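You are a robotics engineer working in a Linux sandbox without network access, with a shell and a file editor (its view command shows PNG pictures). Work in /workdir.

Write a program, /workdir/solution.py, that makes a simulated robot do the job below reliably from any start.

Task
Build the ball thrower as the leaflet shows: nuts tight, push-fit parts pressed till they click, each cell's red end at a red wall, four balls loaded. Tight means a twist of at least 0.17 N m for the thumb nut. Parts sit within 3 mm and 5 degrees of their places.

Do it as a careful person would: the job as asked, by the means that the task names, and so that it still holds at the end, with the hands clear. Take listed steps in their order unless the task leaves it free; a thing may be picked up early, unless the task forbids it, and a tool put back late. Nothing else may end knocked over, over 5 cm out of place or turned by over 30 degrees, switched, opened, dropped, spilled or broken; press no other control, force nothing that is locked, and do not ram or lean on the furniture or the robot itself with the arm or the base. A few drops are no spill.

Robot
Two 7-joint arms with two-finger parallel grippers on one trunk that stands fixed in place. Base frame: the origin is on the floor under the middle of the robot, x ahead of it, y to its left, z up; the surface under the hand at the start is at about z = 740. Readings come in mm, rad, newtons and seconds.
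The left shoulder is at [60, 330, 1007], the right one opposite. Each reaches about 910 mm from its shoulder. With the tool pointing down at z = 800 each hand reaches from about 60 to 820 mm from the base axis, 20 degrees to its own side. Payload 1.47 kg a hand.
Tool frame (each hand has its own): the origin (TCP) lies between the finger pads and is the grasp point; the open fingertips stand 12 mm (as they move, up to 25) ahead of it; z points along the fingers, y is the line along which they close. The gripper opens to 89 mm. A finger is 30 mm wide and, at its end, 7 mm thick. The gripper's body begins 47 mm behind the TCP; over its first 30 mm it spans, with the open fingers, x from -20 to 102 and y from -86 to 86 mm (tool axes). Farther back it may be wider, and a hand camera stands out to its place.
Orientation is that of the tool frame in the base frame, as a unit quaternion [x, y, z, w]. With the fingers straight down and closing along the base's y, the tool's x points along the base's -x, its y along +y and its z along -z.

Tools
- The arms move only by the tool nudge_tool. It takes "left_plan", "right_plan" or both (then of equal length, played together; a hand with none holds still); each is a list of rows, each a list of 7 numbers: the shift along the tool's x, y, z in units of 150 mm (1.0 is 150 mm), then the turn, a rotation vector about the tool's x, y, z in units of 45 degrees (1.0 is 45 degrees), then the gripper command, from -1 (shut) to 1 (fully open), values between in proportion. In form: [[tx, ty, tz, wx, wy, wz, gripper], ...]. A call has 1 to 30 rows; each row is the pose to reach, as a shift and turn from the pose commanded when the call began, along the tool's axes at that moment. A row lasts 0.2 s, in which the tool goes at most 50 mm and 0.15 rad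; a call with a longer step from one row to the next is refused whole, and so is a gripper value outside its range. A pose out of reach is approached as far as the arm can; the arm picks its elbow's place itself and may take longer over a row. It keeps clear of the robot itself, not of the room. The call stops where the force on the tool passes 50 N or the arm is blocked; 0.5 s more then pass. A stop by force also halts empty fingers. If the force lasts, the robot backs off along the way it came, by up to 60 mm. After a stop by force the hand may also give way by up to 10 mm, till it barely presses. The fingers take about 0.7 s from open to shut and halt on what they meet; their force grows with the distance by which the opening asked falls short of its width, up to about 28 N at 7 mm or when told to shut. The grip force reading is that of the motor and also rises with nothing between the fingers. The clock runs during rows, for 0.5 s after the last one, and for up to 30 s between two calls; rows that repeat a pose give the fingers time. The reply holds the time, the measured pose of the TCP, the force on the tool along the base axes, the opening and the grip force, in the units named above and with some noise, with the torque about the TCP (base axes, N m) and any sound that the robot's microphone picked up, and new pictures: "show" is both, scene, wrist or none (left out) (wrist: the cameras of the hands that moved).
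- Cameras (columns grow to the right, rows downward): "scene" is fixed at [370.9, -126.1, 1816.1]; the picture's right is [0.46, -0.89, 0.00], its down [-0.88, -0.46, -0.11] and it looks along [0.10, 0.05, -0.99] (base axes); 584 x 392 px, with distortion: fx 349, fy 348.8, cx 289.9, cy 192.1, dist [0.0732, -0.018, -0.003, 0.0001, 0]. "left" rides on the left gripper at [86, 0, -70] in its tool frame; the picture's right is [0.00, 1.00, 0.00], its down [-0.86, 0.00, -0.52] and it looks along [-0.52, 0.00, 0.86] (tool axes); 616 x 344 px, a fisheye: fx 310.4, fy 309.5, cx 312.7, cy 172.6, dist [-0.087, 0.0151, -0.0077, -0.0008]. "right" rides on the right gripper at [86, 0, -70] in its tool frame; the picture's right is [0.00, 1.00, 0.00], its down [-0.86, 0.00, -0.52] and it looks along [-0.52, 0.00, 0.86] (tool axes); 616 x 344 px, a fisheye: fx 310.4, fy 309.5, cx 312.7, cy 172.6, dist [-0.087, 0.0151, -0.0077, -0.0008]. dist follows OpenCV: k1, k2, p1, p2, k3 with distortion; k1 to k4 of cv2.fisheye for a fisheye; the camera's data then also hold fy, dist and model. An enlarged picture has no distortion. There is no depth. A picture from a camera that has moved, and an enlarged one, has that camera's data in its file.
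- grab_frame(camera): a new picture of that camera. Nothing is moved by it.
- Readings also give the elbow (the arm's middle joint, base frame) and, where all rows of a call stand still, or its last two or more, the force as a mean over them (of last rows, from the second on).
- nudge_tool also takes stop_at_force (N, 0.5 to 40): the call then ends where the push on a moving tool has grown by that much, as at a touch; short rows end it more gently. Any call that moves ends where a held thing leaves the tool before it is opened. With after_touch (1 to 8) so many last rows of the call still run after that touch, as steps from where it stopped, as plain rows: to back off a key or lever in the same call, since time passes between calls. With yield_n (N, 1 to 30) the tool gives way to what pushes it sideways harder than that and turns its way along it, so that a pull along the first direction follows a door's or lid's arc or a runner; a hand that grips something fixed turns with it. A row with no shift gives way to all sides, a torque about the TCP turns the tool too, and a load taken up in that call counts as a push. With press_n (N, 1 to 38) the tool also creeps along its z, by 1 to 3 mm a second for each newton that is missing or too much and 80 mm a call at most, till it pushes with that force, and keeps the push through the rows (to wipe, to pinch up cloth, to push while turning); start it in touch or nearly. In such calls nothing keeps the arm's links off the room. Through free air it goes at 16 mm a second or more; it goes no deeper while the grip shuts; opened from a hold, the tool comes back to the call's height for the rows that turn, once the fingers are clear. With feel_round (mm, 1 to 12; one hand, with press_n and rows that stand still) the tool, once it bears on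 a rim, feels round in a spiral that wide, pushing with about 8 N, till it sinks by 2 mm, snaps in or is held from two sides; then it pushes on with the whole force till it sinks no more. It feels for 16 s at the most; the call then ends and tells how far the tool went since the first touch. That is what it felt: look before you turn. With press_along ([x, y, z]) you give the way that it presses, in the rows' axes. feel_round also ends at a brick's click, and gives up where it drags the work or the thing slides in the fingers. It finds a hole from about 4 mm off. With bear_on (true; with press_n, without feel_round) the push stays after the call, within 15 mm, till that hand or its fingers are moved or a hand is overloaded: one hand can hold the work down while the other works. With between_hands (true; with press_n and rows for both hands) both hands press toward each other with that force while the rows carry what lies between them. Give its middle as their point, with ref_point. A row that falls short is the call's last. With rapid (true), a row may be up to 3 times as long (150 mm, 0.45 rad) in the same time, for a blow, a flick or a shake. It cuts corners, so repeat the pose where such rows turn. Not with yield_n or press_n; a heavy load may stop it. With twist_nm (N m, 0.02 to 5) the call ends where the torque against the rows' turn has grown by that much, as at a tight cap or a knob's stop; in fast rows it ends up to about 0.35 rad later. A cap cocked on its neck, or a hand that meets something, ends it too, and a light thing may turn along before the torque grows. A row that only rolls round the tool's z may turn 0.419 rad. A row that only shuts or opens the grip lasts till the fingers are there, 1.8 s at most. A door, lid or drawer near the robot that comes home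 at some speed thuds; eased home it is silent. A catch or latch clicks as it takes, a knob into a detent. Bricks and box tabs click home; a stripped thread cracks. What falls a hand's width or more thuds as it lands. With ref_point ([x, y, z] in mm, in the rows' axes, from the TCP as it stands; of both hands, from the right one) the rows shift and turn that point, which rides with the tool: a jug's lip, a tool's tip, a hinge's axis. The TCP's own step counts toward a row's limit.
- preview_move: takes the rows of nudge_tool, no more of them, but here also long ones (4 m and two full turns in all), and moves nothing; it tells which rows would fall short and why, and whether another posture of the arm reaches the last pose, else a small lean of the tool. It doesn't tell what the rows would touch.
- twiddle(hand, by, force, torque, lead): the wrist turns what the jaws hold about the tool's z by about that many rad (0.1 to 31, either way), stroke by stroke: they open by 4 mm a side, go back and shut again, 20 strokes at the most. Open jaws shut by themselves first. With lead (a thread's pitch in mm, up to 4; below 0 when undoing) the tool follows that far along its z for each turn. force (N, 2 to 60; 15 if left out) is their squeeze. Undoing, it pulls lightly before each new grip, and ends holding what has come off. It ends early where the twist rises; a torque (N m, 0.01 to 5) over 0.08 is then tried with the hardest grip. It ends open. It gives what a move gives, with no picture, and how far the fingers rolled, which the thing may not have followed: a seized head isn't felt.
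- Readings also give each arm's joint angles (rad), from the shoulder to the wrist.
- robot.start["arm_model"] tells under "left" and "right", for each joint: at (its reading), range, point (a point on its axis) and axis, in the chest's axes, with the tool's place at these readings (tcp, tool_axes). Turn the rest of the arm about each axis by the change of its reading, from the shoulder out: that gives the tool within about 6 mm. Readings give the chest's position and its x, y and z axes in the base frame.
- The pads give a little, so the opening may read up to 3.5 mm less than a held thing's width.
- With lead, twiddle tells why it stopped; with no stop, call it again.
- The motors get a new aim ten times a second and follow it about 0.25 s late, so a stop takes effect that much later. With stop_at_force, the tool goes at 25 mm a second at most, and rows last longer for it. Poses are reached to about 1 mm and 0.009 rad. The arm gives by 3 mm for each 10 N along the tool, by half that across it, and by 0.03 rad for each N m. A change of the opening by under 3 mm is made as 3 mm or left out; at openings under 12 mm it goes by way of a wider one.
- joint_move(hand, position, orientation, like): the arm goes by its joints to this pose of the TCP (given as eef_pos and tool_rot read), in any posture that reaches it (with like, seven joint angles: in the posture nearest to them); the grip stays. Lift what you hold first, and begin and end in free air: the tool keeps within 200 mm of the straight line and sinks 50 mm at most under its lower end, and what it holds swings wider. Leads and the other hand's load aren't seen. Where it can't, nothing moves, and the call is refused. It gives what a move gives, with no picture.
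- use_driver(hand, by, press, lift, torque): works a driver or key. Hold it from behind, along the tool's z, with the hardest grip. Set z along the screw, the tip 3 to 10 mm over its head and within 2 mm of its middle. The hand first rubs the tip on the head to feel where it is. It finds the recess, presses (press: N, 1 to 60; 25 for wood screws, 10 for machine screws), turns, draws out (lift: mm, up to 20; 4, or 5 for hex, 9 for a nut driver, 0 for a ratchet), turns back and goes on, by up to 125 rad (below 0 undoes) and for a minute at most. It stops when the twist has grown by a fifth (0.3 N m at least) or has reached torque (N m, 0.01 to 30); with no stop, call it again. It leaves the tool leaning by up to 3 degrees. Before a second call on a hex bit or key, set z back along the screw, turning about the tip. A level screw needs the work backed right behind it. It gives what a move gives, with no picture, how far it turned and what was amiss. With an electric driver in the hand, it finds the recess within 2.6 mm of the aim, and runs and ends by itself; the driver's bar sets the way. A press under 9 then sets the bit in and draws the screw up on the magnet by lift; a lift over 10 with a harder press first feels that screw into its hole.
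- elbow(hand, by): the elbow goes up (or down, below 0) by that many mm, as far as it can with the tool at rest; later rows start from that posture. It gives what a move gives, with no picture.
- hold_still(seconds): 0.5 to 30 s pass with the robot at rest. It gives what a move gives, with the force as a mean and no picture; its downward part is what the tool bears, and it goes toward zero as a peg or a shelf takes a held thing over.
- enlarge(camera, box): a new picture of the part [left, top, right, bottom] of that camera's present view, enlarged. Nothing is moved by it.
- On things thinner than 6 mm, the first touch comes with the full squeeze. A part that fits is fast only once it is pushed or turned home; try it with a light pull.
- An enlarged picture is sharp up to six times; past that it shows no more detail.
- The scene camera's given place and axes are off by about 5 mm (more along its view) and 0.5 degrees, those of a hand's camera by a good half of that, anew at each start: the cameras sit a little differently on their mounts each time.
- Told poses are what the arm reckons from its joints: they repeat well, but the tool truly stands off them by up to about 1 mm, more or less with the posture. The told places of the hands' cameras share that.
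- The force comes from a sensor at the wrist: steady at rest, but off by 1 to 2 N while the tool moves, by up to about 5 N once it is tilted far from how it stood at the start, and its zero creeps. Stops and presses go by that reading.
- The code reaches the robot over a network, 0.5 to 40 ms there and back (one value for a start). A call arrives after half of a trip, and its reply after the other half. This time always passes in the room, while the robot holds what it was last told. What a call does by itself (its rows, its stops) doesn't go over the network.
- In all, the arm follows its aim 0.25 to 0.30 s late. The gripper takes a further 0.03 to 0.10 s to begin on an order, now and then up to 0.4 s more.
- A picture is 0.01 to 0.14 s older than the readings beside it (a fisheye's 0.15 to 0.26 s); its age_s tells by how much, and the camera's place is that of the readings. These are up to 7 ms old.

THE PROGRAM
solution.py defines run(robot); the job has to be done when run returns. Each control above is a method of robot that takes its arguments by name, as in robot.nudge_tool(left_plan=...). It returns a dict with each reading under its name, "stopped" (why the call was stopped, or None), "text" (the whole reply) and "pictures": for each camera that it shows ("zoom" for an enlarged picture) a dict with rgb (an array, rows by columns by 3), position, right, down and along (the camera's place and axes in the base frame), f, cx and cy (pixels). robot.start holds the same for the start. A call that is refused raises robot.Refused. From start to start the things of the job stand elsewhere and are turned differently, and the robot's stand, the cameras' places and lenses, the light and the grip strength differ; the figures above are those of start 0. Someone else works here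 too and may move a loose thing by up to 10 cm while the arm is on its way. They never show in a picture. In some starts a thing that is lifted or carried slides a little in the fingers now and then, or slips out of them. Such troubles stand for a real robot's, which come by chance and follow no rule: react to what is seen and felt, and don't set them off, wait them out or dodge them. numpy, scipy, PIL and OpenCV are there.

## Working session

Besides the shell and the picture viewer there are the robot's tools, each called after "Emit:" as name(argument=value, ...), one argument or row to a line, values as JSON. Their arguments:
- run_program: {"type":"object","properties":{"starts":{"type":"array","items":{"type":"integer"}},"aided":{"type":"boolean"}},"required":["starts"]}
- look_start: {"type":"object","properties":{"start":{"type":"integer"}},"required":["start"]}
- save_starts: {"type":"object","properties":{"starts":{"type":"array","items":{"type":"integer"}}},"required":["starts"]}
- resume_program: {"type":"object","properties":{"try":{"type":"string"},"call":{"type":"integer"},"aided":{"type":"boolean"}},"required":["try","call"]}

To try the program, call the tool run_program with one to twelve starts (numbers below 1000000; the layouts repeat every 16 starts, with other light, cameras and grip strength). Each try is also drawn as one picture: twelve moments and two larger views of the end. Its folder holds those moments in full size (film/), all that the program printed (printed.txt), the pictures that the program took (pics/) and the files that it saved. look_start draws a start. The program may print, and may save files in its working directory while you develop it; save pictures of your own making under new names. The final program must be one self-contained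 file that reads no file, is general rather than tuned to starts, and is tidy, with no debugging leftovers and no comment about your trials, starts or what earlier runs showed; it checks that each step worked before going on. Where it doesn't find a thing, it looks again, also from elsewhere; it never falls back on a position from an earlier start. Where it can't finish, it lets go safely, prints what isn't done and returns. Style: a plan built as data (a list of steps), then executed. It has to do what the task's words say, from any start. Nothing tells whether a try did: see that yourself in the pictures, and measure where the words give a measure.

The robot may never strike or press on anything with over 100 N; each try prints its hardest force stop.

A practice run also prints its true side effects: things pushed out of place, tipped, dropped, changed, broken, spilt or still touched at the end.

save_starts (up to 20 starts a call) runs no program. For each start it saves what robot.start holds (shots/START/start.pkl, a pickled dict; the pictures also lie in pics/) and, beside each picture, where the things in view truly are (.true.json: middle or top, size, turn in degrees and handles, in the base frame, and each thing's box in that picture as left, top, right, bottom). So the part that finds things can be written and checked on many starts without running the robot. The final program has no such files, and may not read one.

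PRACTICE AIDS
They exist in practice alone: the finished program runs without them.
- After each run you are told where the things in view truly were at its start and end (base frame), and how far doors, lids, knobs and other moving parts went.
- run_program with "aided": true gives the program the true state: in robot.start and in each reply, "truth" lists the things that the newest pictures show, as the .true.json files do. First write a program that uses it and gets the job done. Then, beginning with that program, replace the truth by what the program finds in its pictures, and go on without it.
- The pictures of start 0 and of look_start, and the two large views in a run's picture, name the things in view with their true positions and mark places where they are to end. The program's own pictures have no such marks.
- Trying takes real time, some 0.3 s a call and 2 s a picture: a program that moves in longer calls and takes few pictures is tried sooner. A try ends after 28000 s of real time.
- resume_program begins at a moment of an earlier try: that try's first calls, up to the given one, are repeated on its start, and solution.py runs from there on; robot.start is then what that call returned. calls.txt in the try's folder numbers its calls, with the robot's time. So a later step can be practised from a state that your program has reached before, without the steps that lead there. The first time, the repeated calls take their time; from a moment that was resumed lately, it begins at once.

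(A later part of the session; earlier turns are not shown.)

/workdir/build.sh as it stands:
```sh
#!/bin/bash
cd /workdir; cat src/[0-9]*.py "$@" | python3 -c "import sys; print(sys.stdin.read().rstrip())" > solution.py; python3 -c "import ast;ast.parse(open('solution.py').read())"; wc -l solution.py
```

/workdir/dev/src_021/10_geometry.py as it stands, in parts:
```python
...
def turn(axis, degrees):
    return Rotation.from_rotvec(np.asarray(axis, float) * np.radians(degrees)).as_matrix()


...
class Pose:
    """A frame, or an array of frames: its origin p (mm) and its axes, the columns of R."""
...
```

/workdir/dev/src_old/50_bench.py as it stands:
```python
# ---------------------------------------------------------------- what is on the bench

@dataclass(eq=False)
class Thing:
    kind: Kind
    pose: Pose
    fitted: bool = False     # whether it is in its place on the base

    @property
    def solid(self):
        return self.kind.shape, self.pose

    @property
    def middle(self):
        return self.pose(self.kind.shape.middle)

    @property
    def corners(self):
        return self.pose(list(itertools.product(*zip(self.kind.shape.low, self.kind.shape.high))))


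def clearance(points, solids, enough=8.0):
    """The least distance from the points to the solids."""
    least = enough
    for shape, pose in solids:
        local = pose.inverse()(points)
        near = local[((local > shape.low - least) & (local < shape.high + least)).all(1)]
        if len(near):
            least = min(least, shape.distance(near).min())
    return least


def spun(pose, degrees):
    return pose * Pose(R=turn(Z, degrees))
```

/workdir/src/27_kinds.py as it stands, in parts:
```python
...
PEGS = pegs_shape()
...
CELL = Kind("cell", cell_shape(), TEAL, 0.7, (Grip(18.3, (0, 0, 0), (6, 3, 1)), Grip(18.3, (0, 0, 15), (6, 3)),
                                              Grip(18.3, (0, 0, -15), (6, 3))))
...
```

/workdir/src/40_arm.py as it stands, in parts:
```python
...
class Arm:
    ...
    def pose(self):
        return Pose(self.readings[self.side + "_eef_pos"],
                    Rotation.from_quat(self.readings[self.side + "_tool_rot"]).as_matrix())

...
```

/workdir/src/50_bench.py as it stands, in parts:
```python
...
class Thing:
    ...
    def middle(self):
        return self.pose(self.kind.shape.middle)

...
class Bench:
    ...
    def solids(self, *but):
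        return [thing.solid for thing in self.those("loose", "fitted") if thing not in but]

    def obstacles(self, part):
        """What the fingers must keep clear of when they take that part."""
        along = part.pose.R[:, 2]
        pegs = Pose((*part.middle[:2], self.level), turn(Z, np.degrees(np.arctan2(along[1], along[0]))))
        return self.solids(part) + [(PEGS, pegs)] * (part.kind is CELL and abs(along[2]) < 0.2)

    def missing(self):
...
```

```bash
cd /workdir; cat src/40_arm.py src/55_moves.py
```

```text
# ---------------------------------------------------------------- the arms

FULL_OPENING = 88.8
CAMERA = Pose((86, 0, -70), turn(Y, -31.13) @ turn(Z, 90))


class Trouble(Exception):
    """Something did not go as planned; it may be tried again."""


class DeadEnd(Exception):
    """The job cannot be finished."""


def down(yaw=0.0, pitch=0.0):
    """The tool pointing down: at yaw 0 its camera is on the robot's side; a pitch below 0 leans the fingers away."""
    return turn(Z, yaw) @ np.diag([-1.0, 1.0, -1.0]) @ turn(Y, pitch)


def lean_and_yaw(R):
    """Splits a tool's orientation into its lean from straight down (a rotation vector) and its yaw."""
    lean = unit(np.cross(-Z, R[:, 2])) * np.radians(angle_between(-Z, R[:, 2]))
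    upright = Rotation.from_rotvec(-lean).as_matrix() @ R
    return lean, float(np.degrees(np.arctan2(-upright[1, 0], -upright[0, 0])))


class Arm:
    """One arm with its gripper and camera. aim is the pose that it was last told to keep."""

    def __init__(self, robot, side, readings):
        self.robot, self.side, self.readings = robot, side, readings
        self.sign = 1 if side == "left" else -1
        self.model = {key: np.array(value) for key, value in readings["arm_model"][side].items()}
        self.chest = Pose(readings["chest position"], np.transpose(readings["chest axes"]))
        self.shoulder = self.chest(self.model["point"][0])
        self.aim, self.opening = self.pose, min(self.width, FULL_OPENING)
        self.mount, self.calibrated, self.lens = Pose(), False, View(readings["pictures"][side])
        self.green = self.lens.mat
        self.clicked = False
        self.level = None   # the mat's height as this arm has felt it

    @property
    def pose(self):
        return Pose(self.readings[self.side + "_eef_pos"],
                    Rotation.from_quat(self.readings[self.side + "_tool_rot"]).as_matrix())

    @property
    def width(self):
        return self.readings[self.side + "_grip_width"]

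    @property
    def angles(self):
        return self.readings[self.side + "_joint angles"]

    @property
    def twist(self):
        """The torque about the tool's z."""
        return float(self.readings[self.side + "_moment"] @ self.pose.R[:, 2])

    def call(self, name, **arguments):
        try:
            reply = getattr(self.robot, name)(**arguments)
        except self.robot.Refused as refusal:
            raise Trouble(f"the {self.side} arm refused: {refusal}") from None
        self.readings.update(reply)
        for line in reply["text"].splitlines():
            if line.startswith("heard") and ("snap" in line or "pop" in line):
                self.clicked = line.rfind("snap") > line.rfind("pop")
        return reply

    def holds(self, width):
        return 0.7 * width < self.width < width + 3

    def posture(self, tool):
        """At poses of the tool: the distance from shoulder to wrist, the wrist's bend and its wind (0 to 360)."""
        along = tool.R[..., 2]
        heel = forearm = tool.p - 247 * along - self.shoulder
        for _ in range(3):
            out = unit(forearm - along * dot(forearm, along)[..., None])
            wrist = heel - 76 * out
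            stretch = np.linalg.norm(wrist, axis=-1, keepdims=True)
            dip = np.arccos(np.minimum(1, (351.2 ** 2 + stretch ** 2 - 297.6 ** 2) / (2 * 351.2 * stretch))) + 0.22
            forearm = np.cos(dip) * wrist + np.sin(dip) * stretch * unit(wrist * wrist[..., 2:] - Z * stretch ** 2)
        wind = np.degrees(np.arctan2(dot(out, tool.R[..., 1]), -dot(out, tool.R[..., 0])))
        return stretch[..., 0], angle_between(forearm, along), (-self.sign * wind) % 360

    def strain(self, tool):
        """How awkward these poses are for the arm; infinite where they are out of reach."""
        stretch, bend, wind = self.posture(tool)
        possible = (230 < stretch) & (stretch < 636) & (14 < bend) & (bend < 165) & (8 < wind) & (wind < 345)
        near_limits = np.maximum([(stretch - 620) / 10, (25 - bend) / 10, (35 - wind) / 8], 0).sum(0)
        return np.where(possible, stretch / 300 + abs(wind - 70) / 150 + near_limits, np.inf)

    def upright_angles(self, tool):
        """The joint angles that reach that pose with the elbow straight above the line from shoulder to wrist."""
        way, goal = tool.p - self.shoulder, self.chest.inverse() * tool
        angles = np.array([-self.sign * np.arctan2(way[1], way[0]), 0.3, 0, 1.7, 0, 1.2,
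                           np.radians(self.posture(tool)[2]) - np.pi])
        for _ in range(25):
            link, points, axes = Pose(), [], []
            for point, axis, angle in zip(self.model["point"], self.model["axis"], angles - self.model["at"]):
                points.append(link(point))
                axes.append(link.R @ axis)
                link = link * Pose().changed(np.r_[0, 0, 0, axis * angle], point)
            tcp = link * Pose(self.model["tcp"], self.model["tool_axes"].T)
            miss = np.r_[(goal.p - tcp.p) / 300, Rotation.from_matrix(goal.R @ tcp.R.T).as_rotvec()]
            slopes = np.hstack([np.cross(axes, tcp.p - points) / 300, axes]).T * [1, 1, 0, 1, 1, 1, 1]
            angles += np.clip(slopes.T @ np.linalg.solve(slopes @ slopes.T + 0.003 * np.eye(6), miss), -0.3, 0.3)
        return angles

    def swing(self, goal):
        """Goes by the joints, which also sets the elbow upright again."""
        self.call("joint_move", hand=self.side, position=goal.p.tolist(), like=self.upright_angles(goal).tolist(),
                  orientation=Rotation.from_matrix(goal.R).as_quat().tolist())
        self.aim = self.pose

    def play(self, poses, **options):
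        """One call of nudge_tool through these poses."""
        back, grip = self.aim.inverse(), float(np.clip(2 * self.opening / FULL_OPENING - 1, -1, 1))
        rows = [[*(back(pose.p) / 150), *(Rotation.from_matrix(back.R @ pose.R).as_rotvec() * 4 / np.pi), grip]
                for pose in poses]
        reply = self.call("nudge_tool", **{self.side + "_plan": np.array(rows).tolist()}, **options)
        off, askew = poses[-1].gap(self.pose)
        if reply["stopped"] or "press_n" in options or off > 6 or askew > 3:
            self.aim = self.pose
        else:
            self.aim = poses[-1].blend(self.pose, 0.4)
        return reply

    def move(self, *corners, pace=45.0, rest=0, **options):
        """Straight lines through the corners, pace mm a row; rest: rows to stand still at the end."""
        ahead = [*corners, *corners[-1:] * rest]
        while ahead:
            poses = []
            for last, corner in zip([self.aim, *ahead], ahead):
                far, angle = last.gap(corner)
                count = int(0.999 * max(far / pace, angle / 8)) + 1
                poses += [last.blend(corner, (k + 1) / count) for k in range(count)]
            count = next((k for k, pose in enumerate(poses[:30]) if self.aim.gap(pose)[1] > 165), 30)
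            reply = self.play(poses[:count], **options)
            ahead = [] if reply["stopped"] else poses[count:]
        return reply

    def go(self, *corners, **options):
        """A move through free air, which has to arrive."""
        reply = self.move(*corners, **options)
        off, askew = corners[-1].gap(self.pose)
        if reply["stopped"] or off > 6 or askew > 3:
            raise Trouble(f"the {self.side} hand did not arrive ({reply['stopped'] or 'out of reach'})")

    def creep(self, *corners, pace=3.0, force=4.0):
        """A slow move, reckoned from where the tool truly is, that ends at a touch. Tells whether there was one."""
        self.aim = self.pose
        return bool(self.move(*corners, pace=pace, stop_at_force=force)["stopped"])

    def press(self, force, feel=0):
        """Pushes straight down; the tool gives way sideways, or else feels round that far for a way in."""
        way = {"feel_round": feel} if feel else {"yield_n": 1.5}
        self.play([self.aim] * 7, press_n=force, press_along=(self.aim.R.T @ -Z).tolist(), **way)

    def sweep(self, start, goal):
        """Corners from one pose to another that turn the wrist the way round that stays within its range."""
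        (lean0, yaw0), (lean1, yaw1) = lean_and_yaw(start.R), lean_and_yaw(goal.R)
        wound = np.degrees(self.angles[6]) + 180
        change = self.sign * (self.posture(goal)[2] - wound)
        change += wrap(yaw1 - yaw0 - change)
        count = int(abs(change) / 60) + 1
        return [Pose(start.p + share * (goal.p - start.p),
                     Rotation.from_rotvec(lean0 + share * (lean1 - lean0)).as_matrix() @ down(yaw0 + share * change))
                for share in np.arange(1, count + 1) / count]

    def roll_room(self):
        """How far (rad) the wrist can still roll backward and forward."""
        wound = -self.sign * self.angles[6]
        return -2.8 - wound, 2.8 - wound

    def roll(self, angle, sink=0.0, pace=0.41, **options):
        """Rolls the tool about its z (rad) while it sinks along it."""
        count = int(abs(angle) / pace) + 1
        shares = np.arange(1, count + 1) / count
        return self.play([self.aim * Pose(share * sink * Z, turn(Z, np.degrees(share * angle))) for share in shares],
                         **options)

    def grip(self, opening):
        self.opening = opening
        aim = self.aim
        self.play([aim])
        self.aim = aim

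    @property
    def fingers(self):
        return hand_shape(round(self.width), False), self.pose

    def calibrate(self, view):
        """Finds the open fingers in a picture, which tells where the camera truly sits."""
        view.camera = view.told
        tool = view.told * CAMERA.inverse()
        seen, support = fit(view, hand_shape(FULL_OPENING, False), tool, (3, 3, 3, 0.3, 0.3, 0.3), reach=9, axes=tool.R)
        if support > 0.4:
            self.mount, self.calibrated = Pose((tool.p - seen.p) @ view.told.R), True
        view.camera = view.told * self.mount

    def look(self):
        view = View(self.call("grab_frame", camera=self.side)["pictures"][self.side], self.mount, self.green)
        self.green = view.mat
        return view

    def look_at(self, points):
        """An enlarged picture that holds these points."""
        pixels = self.lens.project(points, self.pose * CAMERA * self.mount)
        pixels = np.clip(pixels, 0, self.lens.size)
        size = np.clip(np.ptp(pixels, axis=0), 90, 300)
        low = np.clip((pixels.min(0) + pixels.max(0) - size) / 2, 0, self.lens.size - size)
        reply = self.call("enlarge", camera=self.side, box=[int(edge) for edge in (*low, *(low + size))])
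        return View(reply["pictures"]["zoom"], self.mount, self.green)


# ---------------------------------------------------------------- choosing poses and ways for the hands

def cheapest(costs, surcharge, tries=24):
    """The least cost and its index, once surcharge(index) is added; that is worked out only where it matters."""
    best = (np.inf, None)
    for place in np.argsort(costs, axis=None)[:tries]:
        index = np.unravel_index(place, costs.shape)
        if costs[index] >= best[0]:
            break
        best = min(best, (costs[index] + surcharge(index), index), key=lambda option: option[0])
    return best


@functools.lru_cache(maxsize=None)
def holds(kind, count):
    """The ways to hold a part by its first grips: the tool's poses in its frame, their widths and their costs."""
    found = []
    for (order, grip), flip, pitch, aside in itertools.product(
            enumerate(kind.grips[:count]), (0, 180) if kind.period == 360 else (0,), range(-180, 180, 10), (0, -5, 5, -9, 9)):
        R = down(grip.spin + flip, pitch)
        for rank, depth in enumerate(grip.depths):
            pose = Pose(grip.point + R @ [aside, 0, depth - finger_reach(grip.width)], R)
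            found.append((pose, grip.width, 0.5 * order + 0.8 * rank + abs(aside) / 8))
    poses, widths, costs = zip(*found)
    return Pose.stack(poses), np.array(widths), np.array(costs)


@dataclass
class Grasp:
    """A way to carry a part from the pose source to the pose target; hold is the tool's pose in the part's frame."""
    cost: float = np.inf
    arm: Arm = None
    hold: Pose = None
    width: float = 0
    source: Pose = None
    target: Pose = None

    @property
    def lean(self):
        """How far the tool leans at the target (degrees)."""
        return angle_between((self.target * self.hold).R[:, 2], -Z)


class Planner:
    def __init__(self, bench, arms):
        self.bench, self.arms = bench, arms

    def crowding(self, tool, openings, solids):
        """How tight the room is for the hand on its way down to that pose; infinite if it would touch something."""
        bench = self.bench
        points = np.vstack([tool(hand_shape(round(opening)).points) for opening in openings])
        near_leaflet = max(0, bench.into_leaflet(points[::5]).max())
        points = points[points[:, 2] < bench.level + 250]
        room = clearance(np.vstack([points, points[::3] + 20 * Z, points[::3] + 45 * Z]), solids)
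        return np.inf if room < 0.6 else 3 / room - 3 / 8 + near_leaflet / 8

    def effort(self, arm, tools, widths, rise):
        """What it costs the arm to stand at these poses and that far above them, with the fingers widths apart."""
        lean, roll = angle_between(tools.R[..., 2], -Z), abs(tools.R[..., 2, 1])
        lowest = (tools.p[..., 2] + tools.R[..., 2, 2] * (finger_reach(widths) - 0.6)
                  - 15 * abs(tools.R[..., 2, 0]) - (widths / 2 + 6) * roll)
        possible = (lean < 56) & (roll < 0.3) & (lowest > self.bench.level + 1)
        strain = np.full(lean.shape, np.inf)
        strain[possible] = np.maximum(arm.strain(tools[possible]), arm.strain(tools[possible].raised(rise)))
        return strain + lean / 15 + 5 * roll

    def grasp(self, part, pose, targets, rise, grips=None, afterwards=None):
        """The best way to take the part from that pose to one of the targets, which it has to come down on from rise.

        grips: how many of its grips may serve; afterwards: what each target costs later on.
        """
        kind, solids = part.kind, self.bench.obstacles(part)
        hold, widths, own = holds(kind, grips)
        sources = Pose.stack(kind.likenesses(Pose(pose.p) if kind is BALL else pose))
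        tools = sources[None] * hold[:, None]
        picks = np.array([self.effort(arm, tools, widths[:, None], 45) for arm in self.arms])
        for missed in part.missed:
            alike = (abs(tools.R[..., 1] @ missed.R[:, 1]) > 0.85) & (tools.R[..., 2] @ missed.R[:, 2] > 0.96)
            picks += 3 * alike * np.maximum(0, 1 - np.linalg.norm(tools.p - missed.p, axis=-1) / 15)
        usable = np.isfinite(picks).any((0, 2))
        if not (usable.any() and targets):
            return Grasp()
        hold, widths, own, picks = hold[usable], widths[usable], own[usable], picks[:, usable]
        ends = Pose.stack([each for target in targets for each in kind.likenesses(target)])
        puts = np.array([self.effort(arm, ends[None] * hold[:, None], widths[:, None], rise) for arm in self.arms])
        puts += 0 if afterwards is None else np.repeat(afterwards, len(ends.p) // len(targets))
        least, chosen = own + picks.min(-1) + puts.min(-1), {}

        def surcharge(index):
            held, width = hold[index[1]], widths[index[1]]
            if clearance(held(hand_shape(round(width + 3)).points), [(kind.shape, Pose())]) < 0.5:
                return np.inf
            pick, source = cheapest(picks[index], lambda k: self.crowding(sources[k] * held, (width, width + 14), solids))
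            if source is None:
                return np.inf
            put, end = cheapest(puts[index], lambda k: self.crowding(ends[k] * held, (width, width + 8), solids))
            chosen[index] = source, end
            return own[index[1]] + pick + put - least[index]

        cost, index = cheapest(least, surcharge, 150)
        if index is None:
            return Grasp()
        source, end = chosen[index]
        return Grasp(cost, self.arms[index[0]], hold[index[1]], widths[index[1]], sources[source], ends[end])

    def relay(self, part, fitter):
        """A grasp that sets the part down on the mat: where the fitter can take it, or else at least nearer to upright."""
        kind, spots = part.kind, self.bench.free_spots(part)
        for R in sorted(rests(kind), key=kind.tilt):
            if kind.tilt(R) > max(1, kind.tilt(part.pose.R) - 40):
                break
            yaws = range(0, 360, 30) if kind.period or abs(R[2, 2]) < 0.9 else [0]
            targets = [resting(kind.shape, turn(Z, yaw) @ R, spot, self.bench.level) for spot in spots for yaw in yaws]
            afterwards = None if kind.tilt(R) > 1 else [
                self.effort(fitter.arm, Pose.stack(kind.likenesses(target)) * fitter.hold, fitter.width, 45).min()
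                for target in targets]
            grasp = self.grasp(part, part.pose, targets, 20, afterwards=afterwards)
            if grasp.arm:
                return grasp
        return Grasp()

    def next_move(self, step, patient):
        """The part to take for that step, the grasp, and whether that brings it to its seat.

        If patient, it would rather be set down and taken afresh than be fitted with a leaning hand.
        """
        seat, rise = self.bench.base.pose * step.handover, step.entry + 12
        parts = sorted(self.bench.those("loose", kind=step.kind), key=lambda part: step.kind.tilt(part.pose.R))
        parts = [part for part in parts if self.bench.over_base(part.middle)] or parts
        part, direct = min(((part, self.grasp(part, part.pose, [seat], rise, 1)) for part in parts),
                           key=lambda option: option[1].cost)
        if not direct.arm or patient and direct.lean > 15 and step.kind is not BALL:
            fitter = self.grasp(part, seat.raised(rise), [seat], rise, 1)
            if fitter.arm and not (direct.arm and direct.lean < fitter.lean + 15):
                relay = self.relay(part, fitter)
                if relay.arm:
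                    return part, relay, False
        if not direct.arm:
            part.state = "lost"
            raise Trouble(f"neither hand can take the {step.kind.name} to its seat")
        return part, direct, True

    def stand(self, tools, opening, solids, arms=None, costs=0.0):
        """The best arm and the best of the poses for a hand to stand at."""
        arms = arms or self.arms
        efforts = np.array([arm.strain(tools) + costs for arm in arms])
        _, index = cheapest(efforts, lambda index: self.crowding(tools[index[1:]], (opening,), solids), 60)
        if index is None:
            raise Trouble("neither hand can get there")
        return arms[index[0]], tools[index[1:]]

    def viewpoint(self, point, distance, avoid=(), arms=None, along=None):
        """An arm and a pose from which its camera sees the point well, from another side than the cameras to avoid."""
        sight = CAMERA.p + distance * np.array([-0.326, 0, 0.946])
        turns = [down(yaw, pitch) for yaw in range(0, 360, 15) for pitch in (-30, -15, 0, 15, 30)]
        tools = Pose.stack([Pose(point - R @ sight, R) for R in turns])
        rays = unit(tools.R @ (sight - CAMERA.p))
        costs = angle_between(rays, -Z) / 40 if along is None else angle_between(rays, along) / 8
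        costs = costs + angle_between(tools.R[..., 2], -Z) / 40
        for eye in avoid:
            costs = costs + np.maximum(0, 30 - angle_between(rays, point - eye)) / 10
        return self.stand(tools, FULL_OPENING, self.bench.solids(), arms, costs)

    def fingertips(self, part, arms=None):
        """An arm and a pose in which its fingertips touch the part where it can be pressed."""
        x, z, gap = part.step.top
        point = self.bench.base.pose(np.add(part.step.place, (x, 0, z + self.bench.misfit(part, part.step)[1])))
        turns = [down(yaw, pitch) for yaw in range(0, 360, 15) for pitch in (0, -10, 10, -20, 20, -30, 30)]
        tools = Pose.stack([Pose(point - R @ (-14 * np.sign(R[2, 0].round(3)), 0, finger_reach(gap) - 0.6), R) for R in turns])
        return self.stand(tools, gap, self.bench.solids(part), arms, angle_between(tools.R[..., 2], -Z) / 5)

    def route(self, arm, goal, load=None):
        """Corners of a way up, over everything and down to the goal. load: a held shape and its pose in the tool's frame.

        A load is carried low; an empty hand gives the loose things a wide berth, since they may have been moved.
        """
        start, body = arm.aim, hand_shape(round(arm.opening)).points[::5]
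        if load:
            body = np.vstack([body, load[1](load[0].points[::7])])
        way = [start, *arm.sweep(start, goal)]
        count = int(max(start.gap(goal)[0] / 25, 4 * len(way)) / (len(way) - 1)) + 1
        way = [start] + [a.blend(b, (k + 1) / count) for a, b in zip(way, way[1:]) for k in range(count)]
        bodies = np.array([pose(body) for pose in way])
        lifts = np.maximum(0, self.bench.level + 35 - bodies[..., 2].min(1))
        for thing in self.bench.things:
            if thing.pose and thing.state != "held":
                low, high = thing.corners().min(0), thing.corners().max(0)
                margin = 25 if load or thing.state == "fitted" else 125
                over = ((bodies[..., :2] > low[:2] - margin) & (bodies[..., :2] < high[:2] + margin)).all(-1)
                lifts = np.maximum(lifts, np.where(over, high[2] + 18 - bodies[..., 2], 0).max(1))
        heights = lifts + [pose.p[2] for pose in way]
        for a, b in itertools.combinations(range(len(way)), 2):
            heights[a:b + 1] = np.maximum(heights[a:b + 1], np.linspace(heights[a], heights[b], b - a + 1))
        way = [pose.raised(height - pose.p[2]) for pose, height in zip(way, heights)]
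        rise = way[:1] * 2 if heights[0] > start.p[2] + 1 else []
        fall = [way[-1], goal] if heights[-1] > goal.p[2] + 1 else []
        return rise + way[1:] + fall
```

```bash
cd /workdir; cat dev/x_log.py dev/x_run.py dev/mkresume.py dev/lg.sh dev/t17.py; ls runs | tail; ls runs/022_start13 | head -30
```

```text
import pickle, time, base64, os, json
_log=open('log.txt','w'); _say=print
def log(*a): _log.write(' '.join(str(x) for x in a)+'\n'); _log.flush()
def print(*a): log('PRINT',*a); _say(*a)
np.set_printoptions(precision=2, suppress=True, linewidth=200)
def rel(a,b):
    return np.r_[b.inverse()(a.p),np.degrees(Rotation.from_matrix(b.R.T@a.R).as_rotvec())]
CALLS=[0]; NOW=[0.]; VERBOSE=False
def wrapm(cls,name,after=None,before=None):
    old=getattr(cls,name)
    def new(self,*a,**k):
        if before: before(self,*a,**k)
        t=time.process_time(); r=old(self,*a,**k)
        if after: after(self,r,time.process_time()-t,*a,**k)
        return r
    setattr(cls,name,new)
def _called(self,r,t,name,**a):
    CALLS[0]+=1; NOW[0]=r.get('time_s',NOW[0])
    if name not in('grab_frame','enlarge'):
        extra={k:v for k,v in a.items() if not k.endswith('_plan') and k not in('press_along','like','position','orientation')}
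        lines=[l for l in r['text'].split('\n') if not l.startswith(('left_','right_','time_s','chest')) and 'joints allow' not in l]
        if extra or r['stopped'] or VERBOSE or lines: log(f"     #{CALLS[0]} [{r['time_s']:.1f}] {name.replace('nudge_tool','')} {extra} p {self.pose.p} F {np.array(r[self.side+'_wrist_force'])} M {np.array(r[self.side+'_moment'])} w {self.width} |",' / '.join(lines).replace('the force on the tool changed by as much as was asked; the commanded pose now lies on the row\'s line, as far along as the tool got','touch')[:300])
wrapm(Arm,'call',_called)
def _tag(self,v,t,*a): v.n=CALLS[0]; pickle.dump((self.side,self.mount.p,self.green,(self.pose.p,self.pose.R),self.width),open(f'v{v.n:03d}.pk','wb'))
wrapm(Arm,'look',_tag); wrapm(Arm,'look_at',_tag)
def overlay(name,v,things,occ=()):
    im=(255*(v.rgb/255.)**0.65).astype(np.uint8).copy()
    for (sh,po),col in zip(things,[(255,0,255),(0,255,255),(255,255,0)]*9):
        P,T=edge_points(v,sh,po,[t for t in things if t[1] is not po]+list(occ),3000)
        for q in v.project(po(P)): cv2.circle(im,tuple((q*16).astype(int)),13,col,-1,cv2.LINE_AA,4)
    cv2.imwrite(name+'.jpg',im[::-1,::-1,::-1])
def kit(b,p): return b.base.pose.inverse()(p) if b.base.pose else p
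def _ident(self,s,t,view,kind,guess,turns,others):
    log(f'   #{view.n} identify {kind.name} at {kit(self,s.pose.p)} up {s.pose.R[2]} sup {s.support:.2f} match {s.match:.2f} flat {s.flat} sure {s.sure} cpu {t:.1f}')
    overlay(f'o{view.n:03d}_{kind.name.split()[-1]}',view,[(kind.shape,s.pose)],others)
wrapm(Bench,'identify',_ident)
_fg=Bench.forget_gone
def _forget(self,view,f):
    before=self.those('loose'); _fg(self,view,f)
    for t in before:
        if t.state=='lost': log(f'   #{view.n} GONE',t.kind.name,kit(self,t.pose.p))
Bench.forget_gone=_forget
wrapm(Bench,'discover',lambda self,r,t,arm,view,tumbled:log(f'  #{view.n} [{NOW[0]}] looked round {arm.side} eye {kit(self,view.camera.p)} missing',[k.name for k in self.missing()],f'cpu {t:.1f} level {self.level:.1f}'))
def misf(b,part,step):
    seat=part.kind.nearest(b.base.pose*step.seat,part.pose); return np.r_[b.base.pose.R.T@(part.pose.p-seat.p),rel(part.pose,seat)[3:]]
_fit=fit; FITS=[]
def fit(view,shape,guess,*a,**k):
    r=_fit(view,shape,guess,*a,**k); FITS.append((view,shape,guess,r)); del FITS[:-40]; return r
def isof(f,shape): return f[1] is shape or getattr(f[1],'shape',None) is shape
def lastfit(shape): return next(f for f in FITS[::-1] if isof(f,shape))
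def _next(self,r,t,step,patient):
    part,g,direct=r; log(f'  plan {g.arm.side} cost {g.cost:.1f} lean {g.lean:.0f} direct {direct} from {kit(self.bench,part.pose.p)} up {part.pose.R[2]} cpu {t:.1f}')
wrapm(Planner,'next_move',_next)
def _loc(self,r,t,arm,part):
    v,_,g,(p,q)=lastfit(part.kind.shape); log(f'  #{v.n} located {part.kind.name} {kit(self.bench,part.pose.p)} flat {part.flat} sup {q:.2f}')
    if PICS: overlay(f'o{v.n:03d}_locate',v,[part.solid],[arm.fingers])
wrapm(Builder,'locate',_loc)
def _pick(self,r,t,part,g):
    if not r: log('  re-plan',rel(part.pose,g.source)); return
    log(f'  [{NOW[0]}] picked w {g.arm.width} in hand vs plan {rel(g.arm.pose*self.load.pose,g.arm.pose*g.hold.inverse())} sup {self.load.support:.2f}')
wrapm(Builder,'pick',_pick)
_cl=Builder.check_load
def _check(self,view):
    old=self.load.pose; n=len([f for f in FITS if f[0] is view]); _cl(self,view); L=self.load; fs=[f for f in FITS if f[0] is view and isof(f,L.part.kind.shape)]
    d=np.r_[L.pose(L.part.kind.shape.middle)-old(L.part.kind.shape.middle),np.degrees(Rotation.from_matrix(L.pose.R@old.R.T).as_rotvec())]
    log(f'  #{view.n} load moved {d} sup',[round(f[3][1],2) for f in fs],'w',L.grasp.arm.width)
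    if PICS: overlay(f'o{view.n:03d}_load',view,[(L.shape,L.part.pose),(BASE.shape,self.bench.base.pose)],[L.grasp.arm.fingers]+self.bench.solids(self.bench.base))
Builder.check_load=_check
_mb=Bench.measure_base
def _base(self,view,*a,**k):
    old=self.base.pose; cam=view.camera.p
    try: _mb(self,view,*a,**k)
    finally: log(f'  #{view.n} base {rel(self.base.pose,old)[[0,1,5]]} camera dz {view.camera.p[2]-cam[2]:.1f} sup {FITS[-2][3][1]:.2f} {FITS[-1][3][1]:.2f} level {self.level:.1f}')
Bench.measure_base=_base
GOAL=[None]
def _ins0(self,arm,step,seat,feel): GOAL[0]=seat*self.load.pose.inverse(),self.bench.base.pose.R
def _off(arm): return np.r_[GOAL[0][1].T@(arm.pose.p-GOAL[0][0].p),rel(arm.pose,GOAL[0][0])[3:]] if GOAL[0] else ''
def _ins(self,r,t,arm,step,seat,feel): log(f'  inserted {r} clicked {arm.clicked} off {_off(arm)}'); GOAL[0]=None
wrapm(Builder,'insert',_ins,_ins0)
wrapm(Arm,'creep',lambda self,r,t,*a,**k: GOAL[0] and r and log('      touch at',_off(self)))
wrapm(Arm,'press',lambda self,r,t,*a,**k: GOAL[0] and log('      pressed to',_off(self)))
_in=Builder.inspect
def _inspect(self,arm,part,step):
    try: return _in(self,arm,part,step)
    finally:
        v,_,g,(p,q)=lastfit(part.kind.shape); m=agreement(v,part.kind.shape,p,[arm.fingers,*self.bench.solids(part)])
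        log(f'  #{v.n} [{NOW[0]}] inspect {part.state} {misf(self.bench,part,step)} sup {q:.2f} ({q/part.kind.usual:.2f}) match {m[0]:.2f} view {m[1]:.2f}')
        if PICS: overlay(f'o{v.n:03d}_inspect',v,[(part.kind.shape,p)],[arm.fingers]+self.bench.solids(part))
Builder.inspect=_inspect
PICS=True
wrapm(Builder,'gauge',lambda self,r,t,arm: log(f'  gauged {arm.side} level {arm.level:.1f} mount {arm.mount.p}'))
wrapm(Builder,'look_at_tube',lambda self,r,t: log(f'  #{CALLS[0]} tube {self.lookout[0].side} eye {self.lookout[1](CAMERA.p)} green',np.array([r[s]-(self.empty[s] if self.empty else 0) for s in r])))
class Cap(Exception): pass
def _cap(self,*a,**k):
    if time.time()-T0>CAP: raise Cap()
wrapm(Arm,'call',None,_cap)
def dump(b,k):
    pp=lambda p:None if p is None else (p.p,p.R); be=b.bench
    S=dict(calls=CALLS[0],k=k,level=be.level,bare=np.packbits(be.bare),mat=(pp(be.mat),be.mat_size),
      things=[(t.state,pp(t.pose),t.flat,PLAN.index(t.step) if t.step else None,t.home) for t in be.things],
      arms=[(pp(a.mount),a.calibrated,a.green,pp(a.aim),a.opening,a.level) for a in b.arms],
      readings={k:v for k,v in b.arms[0].readings.items() if k!='pictures'},lens=LENS[0])
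    pickle.dump(S,open(f'state{k:02d}.pk','wb'))
LENS=[None]
def _step0(self,step):
    k=PLAN.index(step); dump(self,k); log(f'=== {k} {step.name} after call {CALLS[0]} t={NOW[0]} real {time.time()-T0:.0f}')
wrapm(Builder,'carry_out',None,_step0)
T0=time.time()
def run(robot):
    first=0
    if BLOB:
        import zlib
        S=pickle.loads(zlib.decompress(base64.b64decode(BLOB))); LENS[0]=S['lens']; first=S['k']; CALLS[0]=S['calls']
        robot.start={**S['readings'],**robot.start,'pictures':{k:{**v,'rgb':np.zeros((344,616,3),np.uint8)} for k,v in S['lens'].items()}}
        b=Builder(robot); be=b.bench; P=lambda p:None if p is None else Pose(*p)
        be.level=S['level'] if 'level' in S else 748.; be.bare=np.unpackbits(S['bare'])[:be.bare.size].reshape(be.bare.shape)>0; be.mat,be.mat_size=P(S['mat'][0]),S['mat'][1]
        for t,(s,p,f,k,h) in zip(be.things,S['things']): t.state,t.pose,t.flat,t.step,t.home=s,P(p),f,None if k is None else PLAN[k],h
        for a,(m,c,g,aim,o,*l) in zip(b.arms,S['arms']): a.mount,a.calibrated,a.green,a.aim,a.opening,a.level=P(m),c,g,P(aim),o,(l or [748.])[0]
        b.survey=lambda:None
    else:
        LENS[0]={k:{a:x for a,x in v.items() if a!='rgb'} for k,v in robot.start['pictures'].items()}
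        b=Builder(robot)
    try: b.build(PLAN[first:LAST])
    except Cap: log('CAPPED')
    except Exception:
        import traceback; log(traceback.format_exc()); raise
    log('END',NOW[0],f'real {time.time()-T0:.0f} cpu {time.process_time():.0f}')
BLOB=None; LAST=20; CAP=2600
import sys,pickle,base64,zlib
run,step=sys.argv[1],int(sys.argv[2]); raw=open(f'/workdir/runs/{run}/state{step:02d}.pk','rb').read()
open('/workdir/dev/x_blob.py','w').write('BLOB=%r\n'%base64.b64encode(zlib.compress(raw))+''.join(a+'\n' for a in sys.argv[3:]))
print('resume',run,'call',pickle.loads(raw)['calls'])
#!/bin/bash
# lg.sh run from to
sed -n "/^=== $2 /,/^=== $3 /p" /workdir/runs/$1/log.txt | grep -vE "joint_move|stop_at_force|looked round.*missing \[\]" | sed -E "s/\{'press_n': ([0-9]+), 'yield_n': 1.5\}/press \1/; s/ M \[[^]]*\]//; s/; the commanded pose.*//; s/ p \[[^]]*\]//; s/  +/ /g; s/the (left|right) tool went since the first touch//; s/stopped in row//" | cut -c1-${4:-150}
exec(open('/workdir/dev/t14.py').read())
class Fake:
    def __init__(s,st): s.start=st
def world(s):
    st=pickle.load(open(f'/workdir/shots/{s}/start.pkl','rb')); b=Builder(Fake(st)); be=b.bench; tr=truth(s); be.levels=[748.]
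    be.mat=tr[0][1]*Pose((0,52,0)); be.mat_size=np.array([820.,320]); be.bare=be.off_mat(be.grid)<0
    for k,p in tr: t=be.those('lost',kind=k)[0]; t.state='loose'; t.pose=p
    return b
if __name__=='x' and len(sys.argv)>1 and sys.argv[0].endswith('t17.py'):
  for s in map(int,sys.argv[1:]):
    b=world(s); be=b.bench; out=[]; T=0
    for step in PLAN:
        for n in range(4):
            t=time.time()
            try: part,g,direct=b.planner.next_move(step,n<2)
            except Trouble as e: out.append('FAIL '+step.name); break
            T=max(T,time.time()-t); part.pose=g.target
            out.append(f"{step.kind.name.split()[-1][:3]}{g.arm.side[0].upper()}{g.cost:.1f}"+(f'/{g.lean:.0f}' if g.lean>1 else '')+('' if direct else '>'+str(be.base.pose.inverse()(g.target.p)[:2].round().astype(int))))
            if direct: part.state='fitted'; break
    print(s,*out,f'max {T:.1f}s')
020_start4
020_start5
020_start64
020_start7
020_start9
020_start96
021_start0
021_start13
022_start13
022_start6
calls.txt
film
film.png
log.txt
o007_base.jpg
o008_plate.jpg
o009_feeder.jpg
o010_tube.jpg
o011_ball.jpg
o012_motor.jpg
o013_motor.jpg
o014_nut.jpg
o015_knob.jpg
o016_knob.jpg
o017_spacer.jpg
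o018_spacer.jpg
o021_ball.jpg
o022_ball.jpg
o023_ball.jpg
o024_nut.jpg
o025_knob.jpg
o026_knob.jpg
o027_knob.jpg
o031_flywheel.jpg
o032_flywheel.jpg
o033_cell.jpg
o034_cell.jpg
o035_board.jpg
o036_servo.jpg
o037_knob.jpg
```

```bash
cd /workdir; python3 - <<'E'
import re
p='src/50_bench.py'; s=open(p).read()
s=s.replace("""        along = part.pose.R[:, 2]
        pegs = Pose((*part.middle[:2], self.level), turn(Z, np.degrees(np.arctan2(along[1], along[0]))))
        return self.solids(part) + [(PEGS, pegs)] * (part.kind is CELL and abs(along[2]) < 0.2)
""","""        solids, along = self.solids(part), part.pose.R[:, 2]
        if part.kind is CELL and abs(along[2]) < 0.2:
            solids.append((PEGS, Pose((*part.middle[:2], self.level), turn(Z, np.degrees(np.arctan2(along[1], along[0]))))))
        return solids
""")
open(p,'w').write(s)
E
./build.sh; export OMP_NUM_THREADS=1; cat dev/t14.py | head -40; (time python3 dev/t17.py 0 1 2 3 4 5 6 7) 2>&1 | tail -20 & (python3 dev/t17.py 8 9 10 11 12 13 14 15) 2>&1 | tail -20; wait
```

```text
1986 solution.py
__name__='x'; exec(open('/workdir/dev/t10.py').read())
import glob,os
@functools.lru_cache(None)
def picmap(run):
    num=lambda f:int(''.join(c for c in os.path.basename(f).split('_')[0] if c.isdigit()))
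    vs=sorted(num(f) for f in glob.glob(f'/workdir/runs/{run}/v*.pk')); ps=sorted((f[:-4] for f in glob.glob(f'/workdir/runs/{run}/pics/*.png') if num(f)>0),key=num)
    if len(vs)!=len(ps): print('picture count differs',len(vs),len(ps))
    return dict(zip(vs,ps))
def getv(run,n):
    side,m,green,pose,w=pickle.load(open(f'/workdir/runs/{run}/v{n:03d}.pk','rb'))[:5]
    v=View(load(picmap(run)[n]),Pose(m),green); v.n=n; v.fingers=(hand_shape(round(w),False),Pose(*pose)); return v
def wides(run): return [n for n,f in picmap(run).items() if not f.endswith('zoom')]
def draw(v,things,occ=(),k=1):
    im=cv2.resize((255*(v.rgb/255.)**0.65).astype(np.uint8),None,fx=k,fy=k,interpolation=cv2.INTER_CUBIC)
    for (sh,po),col in zip(things,[(255,0,255),(0,255,255),(255,255,0)]*9):
        P,T=edge_points(v,sh,po,[t for t in things if t[1] is not po]+list(occ),3000)
        for q in v.project(po(P)): cv2.circle(im,tuple((((q+.5)*k-.5)*16).astype(int)),13,col,-1,cv2.LINE_AA,4)
    return im[::-1,::-1,::-1]
def gm(v,c): return np.repeat(((v.gains[c]+1)*127).astype(np.uint8)[...,None],3,2)[::-1,::-1]
0 motL3.5 motL3.8 spaL2.9 spaR3.3 plaR4.0 nutL2.8 nutL3.3 flyR3.5 flyR3.3 celR6.2/10 celR4.3 boaR4.6 knoR3.7 serR3.4 feeL4.2 tubL4.3 balL3.8 balL7.1 balL7.3 balL7.3 max 4.9s
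1 motL3.9 motL4.1 spaL3.2 spaL3.6 plaR4.8 nutL3.3 nutL3.6 flyR5.2 flyR5.2/10 celL11.1/20 celR8.0/15 boaR5.3 knoR4.3 serR5.2/10 feeL4.4 tubL7.9/20>[-287  -23] tubL3.7 balL4.3 balL7.5 balL8.5 balL8.8 max 12.4s
2 motL3.4 motL3.6 spaL2.7 spaL3.2 plaL4.1 nutL2.8 nutL3.1 flyR3.7 flyR3.5 celR6.5/10 celR4.5 boaR4.9 knoR3.8 serR3.7 feeL3.9 tubL3.9 balL3.8 balL7.1 balL7.3 balL7.3 max 5.1s
3 motL3.6 motL3.9 spaL3.1 spaL3.4 plaR4.4 nutL3.1 nutL3.4 flyR3.7 flyR3.5 celR6.5/10 celR4.5 boaR4.8 knoR3.8 serR3.7 feeL4.1 tubL5.4/10 balL4.0 balL7.3 balL7.5 balL7.6 max 5.3s
4 motL4.1 motL4.4 spaL3.5 spaR3.7 plaR4.4 nutL3.4 nutR5.8/10 flyR5.3/10 flyR5.4/10 celR6.6/10 celR4.7 boaR5.1 knoR4.2 serR3.8 feeL5.9/10 tubR9.5/30>[304  -1] tubR3.7 balL7.5/10 balL10.3/10 balL10.5/10 balL10.6/10 max 6.2s
5 motL3.4 motL3.6 spaL2.8 spaL3.1 plaL4.0 nutL2.9 nutL3.2 flyR5.4 flyR5.4/10 celL6.6/10 celL6.8/10 boaR5.6 knoR4.5 serL4.2 feeL3.7 tubL3.8 balL3.9 balL7.2 balL7.3 balL7.4 max 5.2s
6 motL3.7 motR3.8 spaL3.1 spaR3.2 plaR3.9 nutL3.0 nutL3.5 flyR3.4 flyR3.2 celR6.1/10 celR4.2 boaR4.5 knoR3.6 serR3.3 feeL4.4 tubR5.2/10 balL4.0 balL7.3 balL7.5 balL7.6 max 5.1s
7 motL4.0 motL4.2 spaL3.4 spaL3.7 plaR4.9 nutL3.4 nutL3.7 flyR4.2 flyR4.5 celL10.6/20 celR8.1/15 boaR5.4 knoR4.3 serR5.2/10 feeL4.4 tubL8.5/20>[-266  -24] tubL3.7 balL4.4 balL7.6 balL9.4/10 balL9.5/10 max 12.7s

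real	2m47.038s
user	2m44.897s
sys	0m0.829s
8 motL3.9 motL4.0 spaL3.2 spaL3.5 plaR5.2 nutL3.3 nutL3.6 flyR5.9/10 flyR5.6/10 celL8.1/10 celL9.5/10 boaR5.7 knoR4.6 serL4.6 feeL4.2 tubL7.9/20>[-211  -20] tubL3.6 balL4.2 balL7.5 balL9.1/10 balL9.2/10 max 5.6s
9 motL3.8 motL4.0 spaL3.2 spaL3.6 plaR4.7 nutL3.1 nutL3.5 flyR5.5/10 flyR5.3/10 celR7.8/10>[-192  -44] celL6.2/10 celR7.8/10 boaR5.3 knoR4.4 serR4.7 feeL4.4 tubL6.2/10 balL4.1 balL7.4 balL7.6 balL7.7 max 14.8s
10 motL3.8 motL4.0 spaL3.1 spaL3.5 plaR4.7 nutL3.1 nutL3.5 flyR4.1 flyR3.9 celL10.6/20 celR7.5/10 boaR5.2 knoR4.2 serR4.1 feeL4.3 tubL6.3/10 balL4.2 balL7.4 balL7.7 balL7.7 max 12.9s
11 motL3.6 motR3.8 spaL3.0 spaR3.3 plaR4.0 nutL2.9 nutL3.4 flyR3.5 flyR3.3 celR6.2/10 celR4.2 boaR4.6 knoR3.7 serR3.3 feeL4.3 tubL5.4/10 balL3.9 balL7.3 balL7.4 balL7.5 max 5.1s
12 motL4.2 motL4.4 spaL3.6 spaR3.7 plaR4.5 nutL3.6 nutL5.9/10 flyR4.5 flyR4.6 celR6.6/10 celR4.7 boaR5.1 knoR4.2 serR3.8 feeL5.9/10 tubR9.3/30>[302  -3] tubR3.6 balL7.5/10 balL10.3/10 balL10.7/10 balL10.9/10 max 5.9s
13 motL4.2 motL4.4 spaL3.6 spaL3.9 plaR5.1 nutL3.7 nutL4.0 flyR5.8/10 flyR6.0/10 celL11.7/20 celR12.1/30>[-206  -28] celL4.9 boaR5.6 knoR4.6 serL7.5/20 feeL7.2/10 tubL10.3/30>[-262  -24] tubL5.2/10 balL6.6/10 balL9.3/10 balL11.6/20 balL11.7/20 max 9.8s
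14 motL3.6 motL3.7 spaL3.0 spaL3.3 plaL4.1 nutL3.1 nutL3.4 flyR4.1 flyR4.0 celL6.8/10 celL9.2/20>[-208  -28] celL4.4 boaR5.3 knoR4.3 serL4.5 feeL3.9 tubL5.2/10 balL4.0 balL7.3 balL7.5 balL7.5 max 5.8s
15 motL3.6 motL3.8 spaL3.0 spaL3.3 plaR4.4 nutL3.0 nutL3.3 flyR3.7 flyR3.5 celR6.6/10 celR4.5 boaR4.9 knoR3.8 serR3.7 feeL4.1 tubL5.2/10 balL4.0 balL7.3 balL7.5 balL7.5 max 5.3s
```

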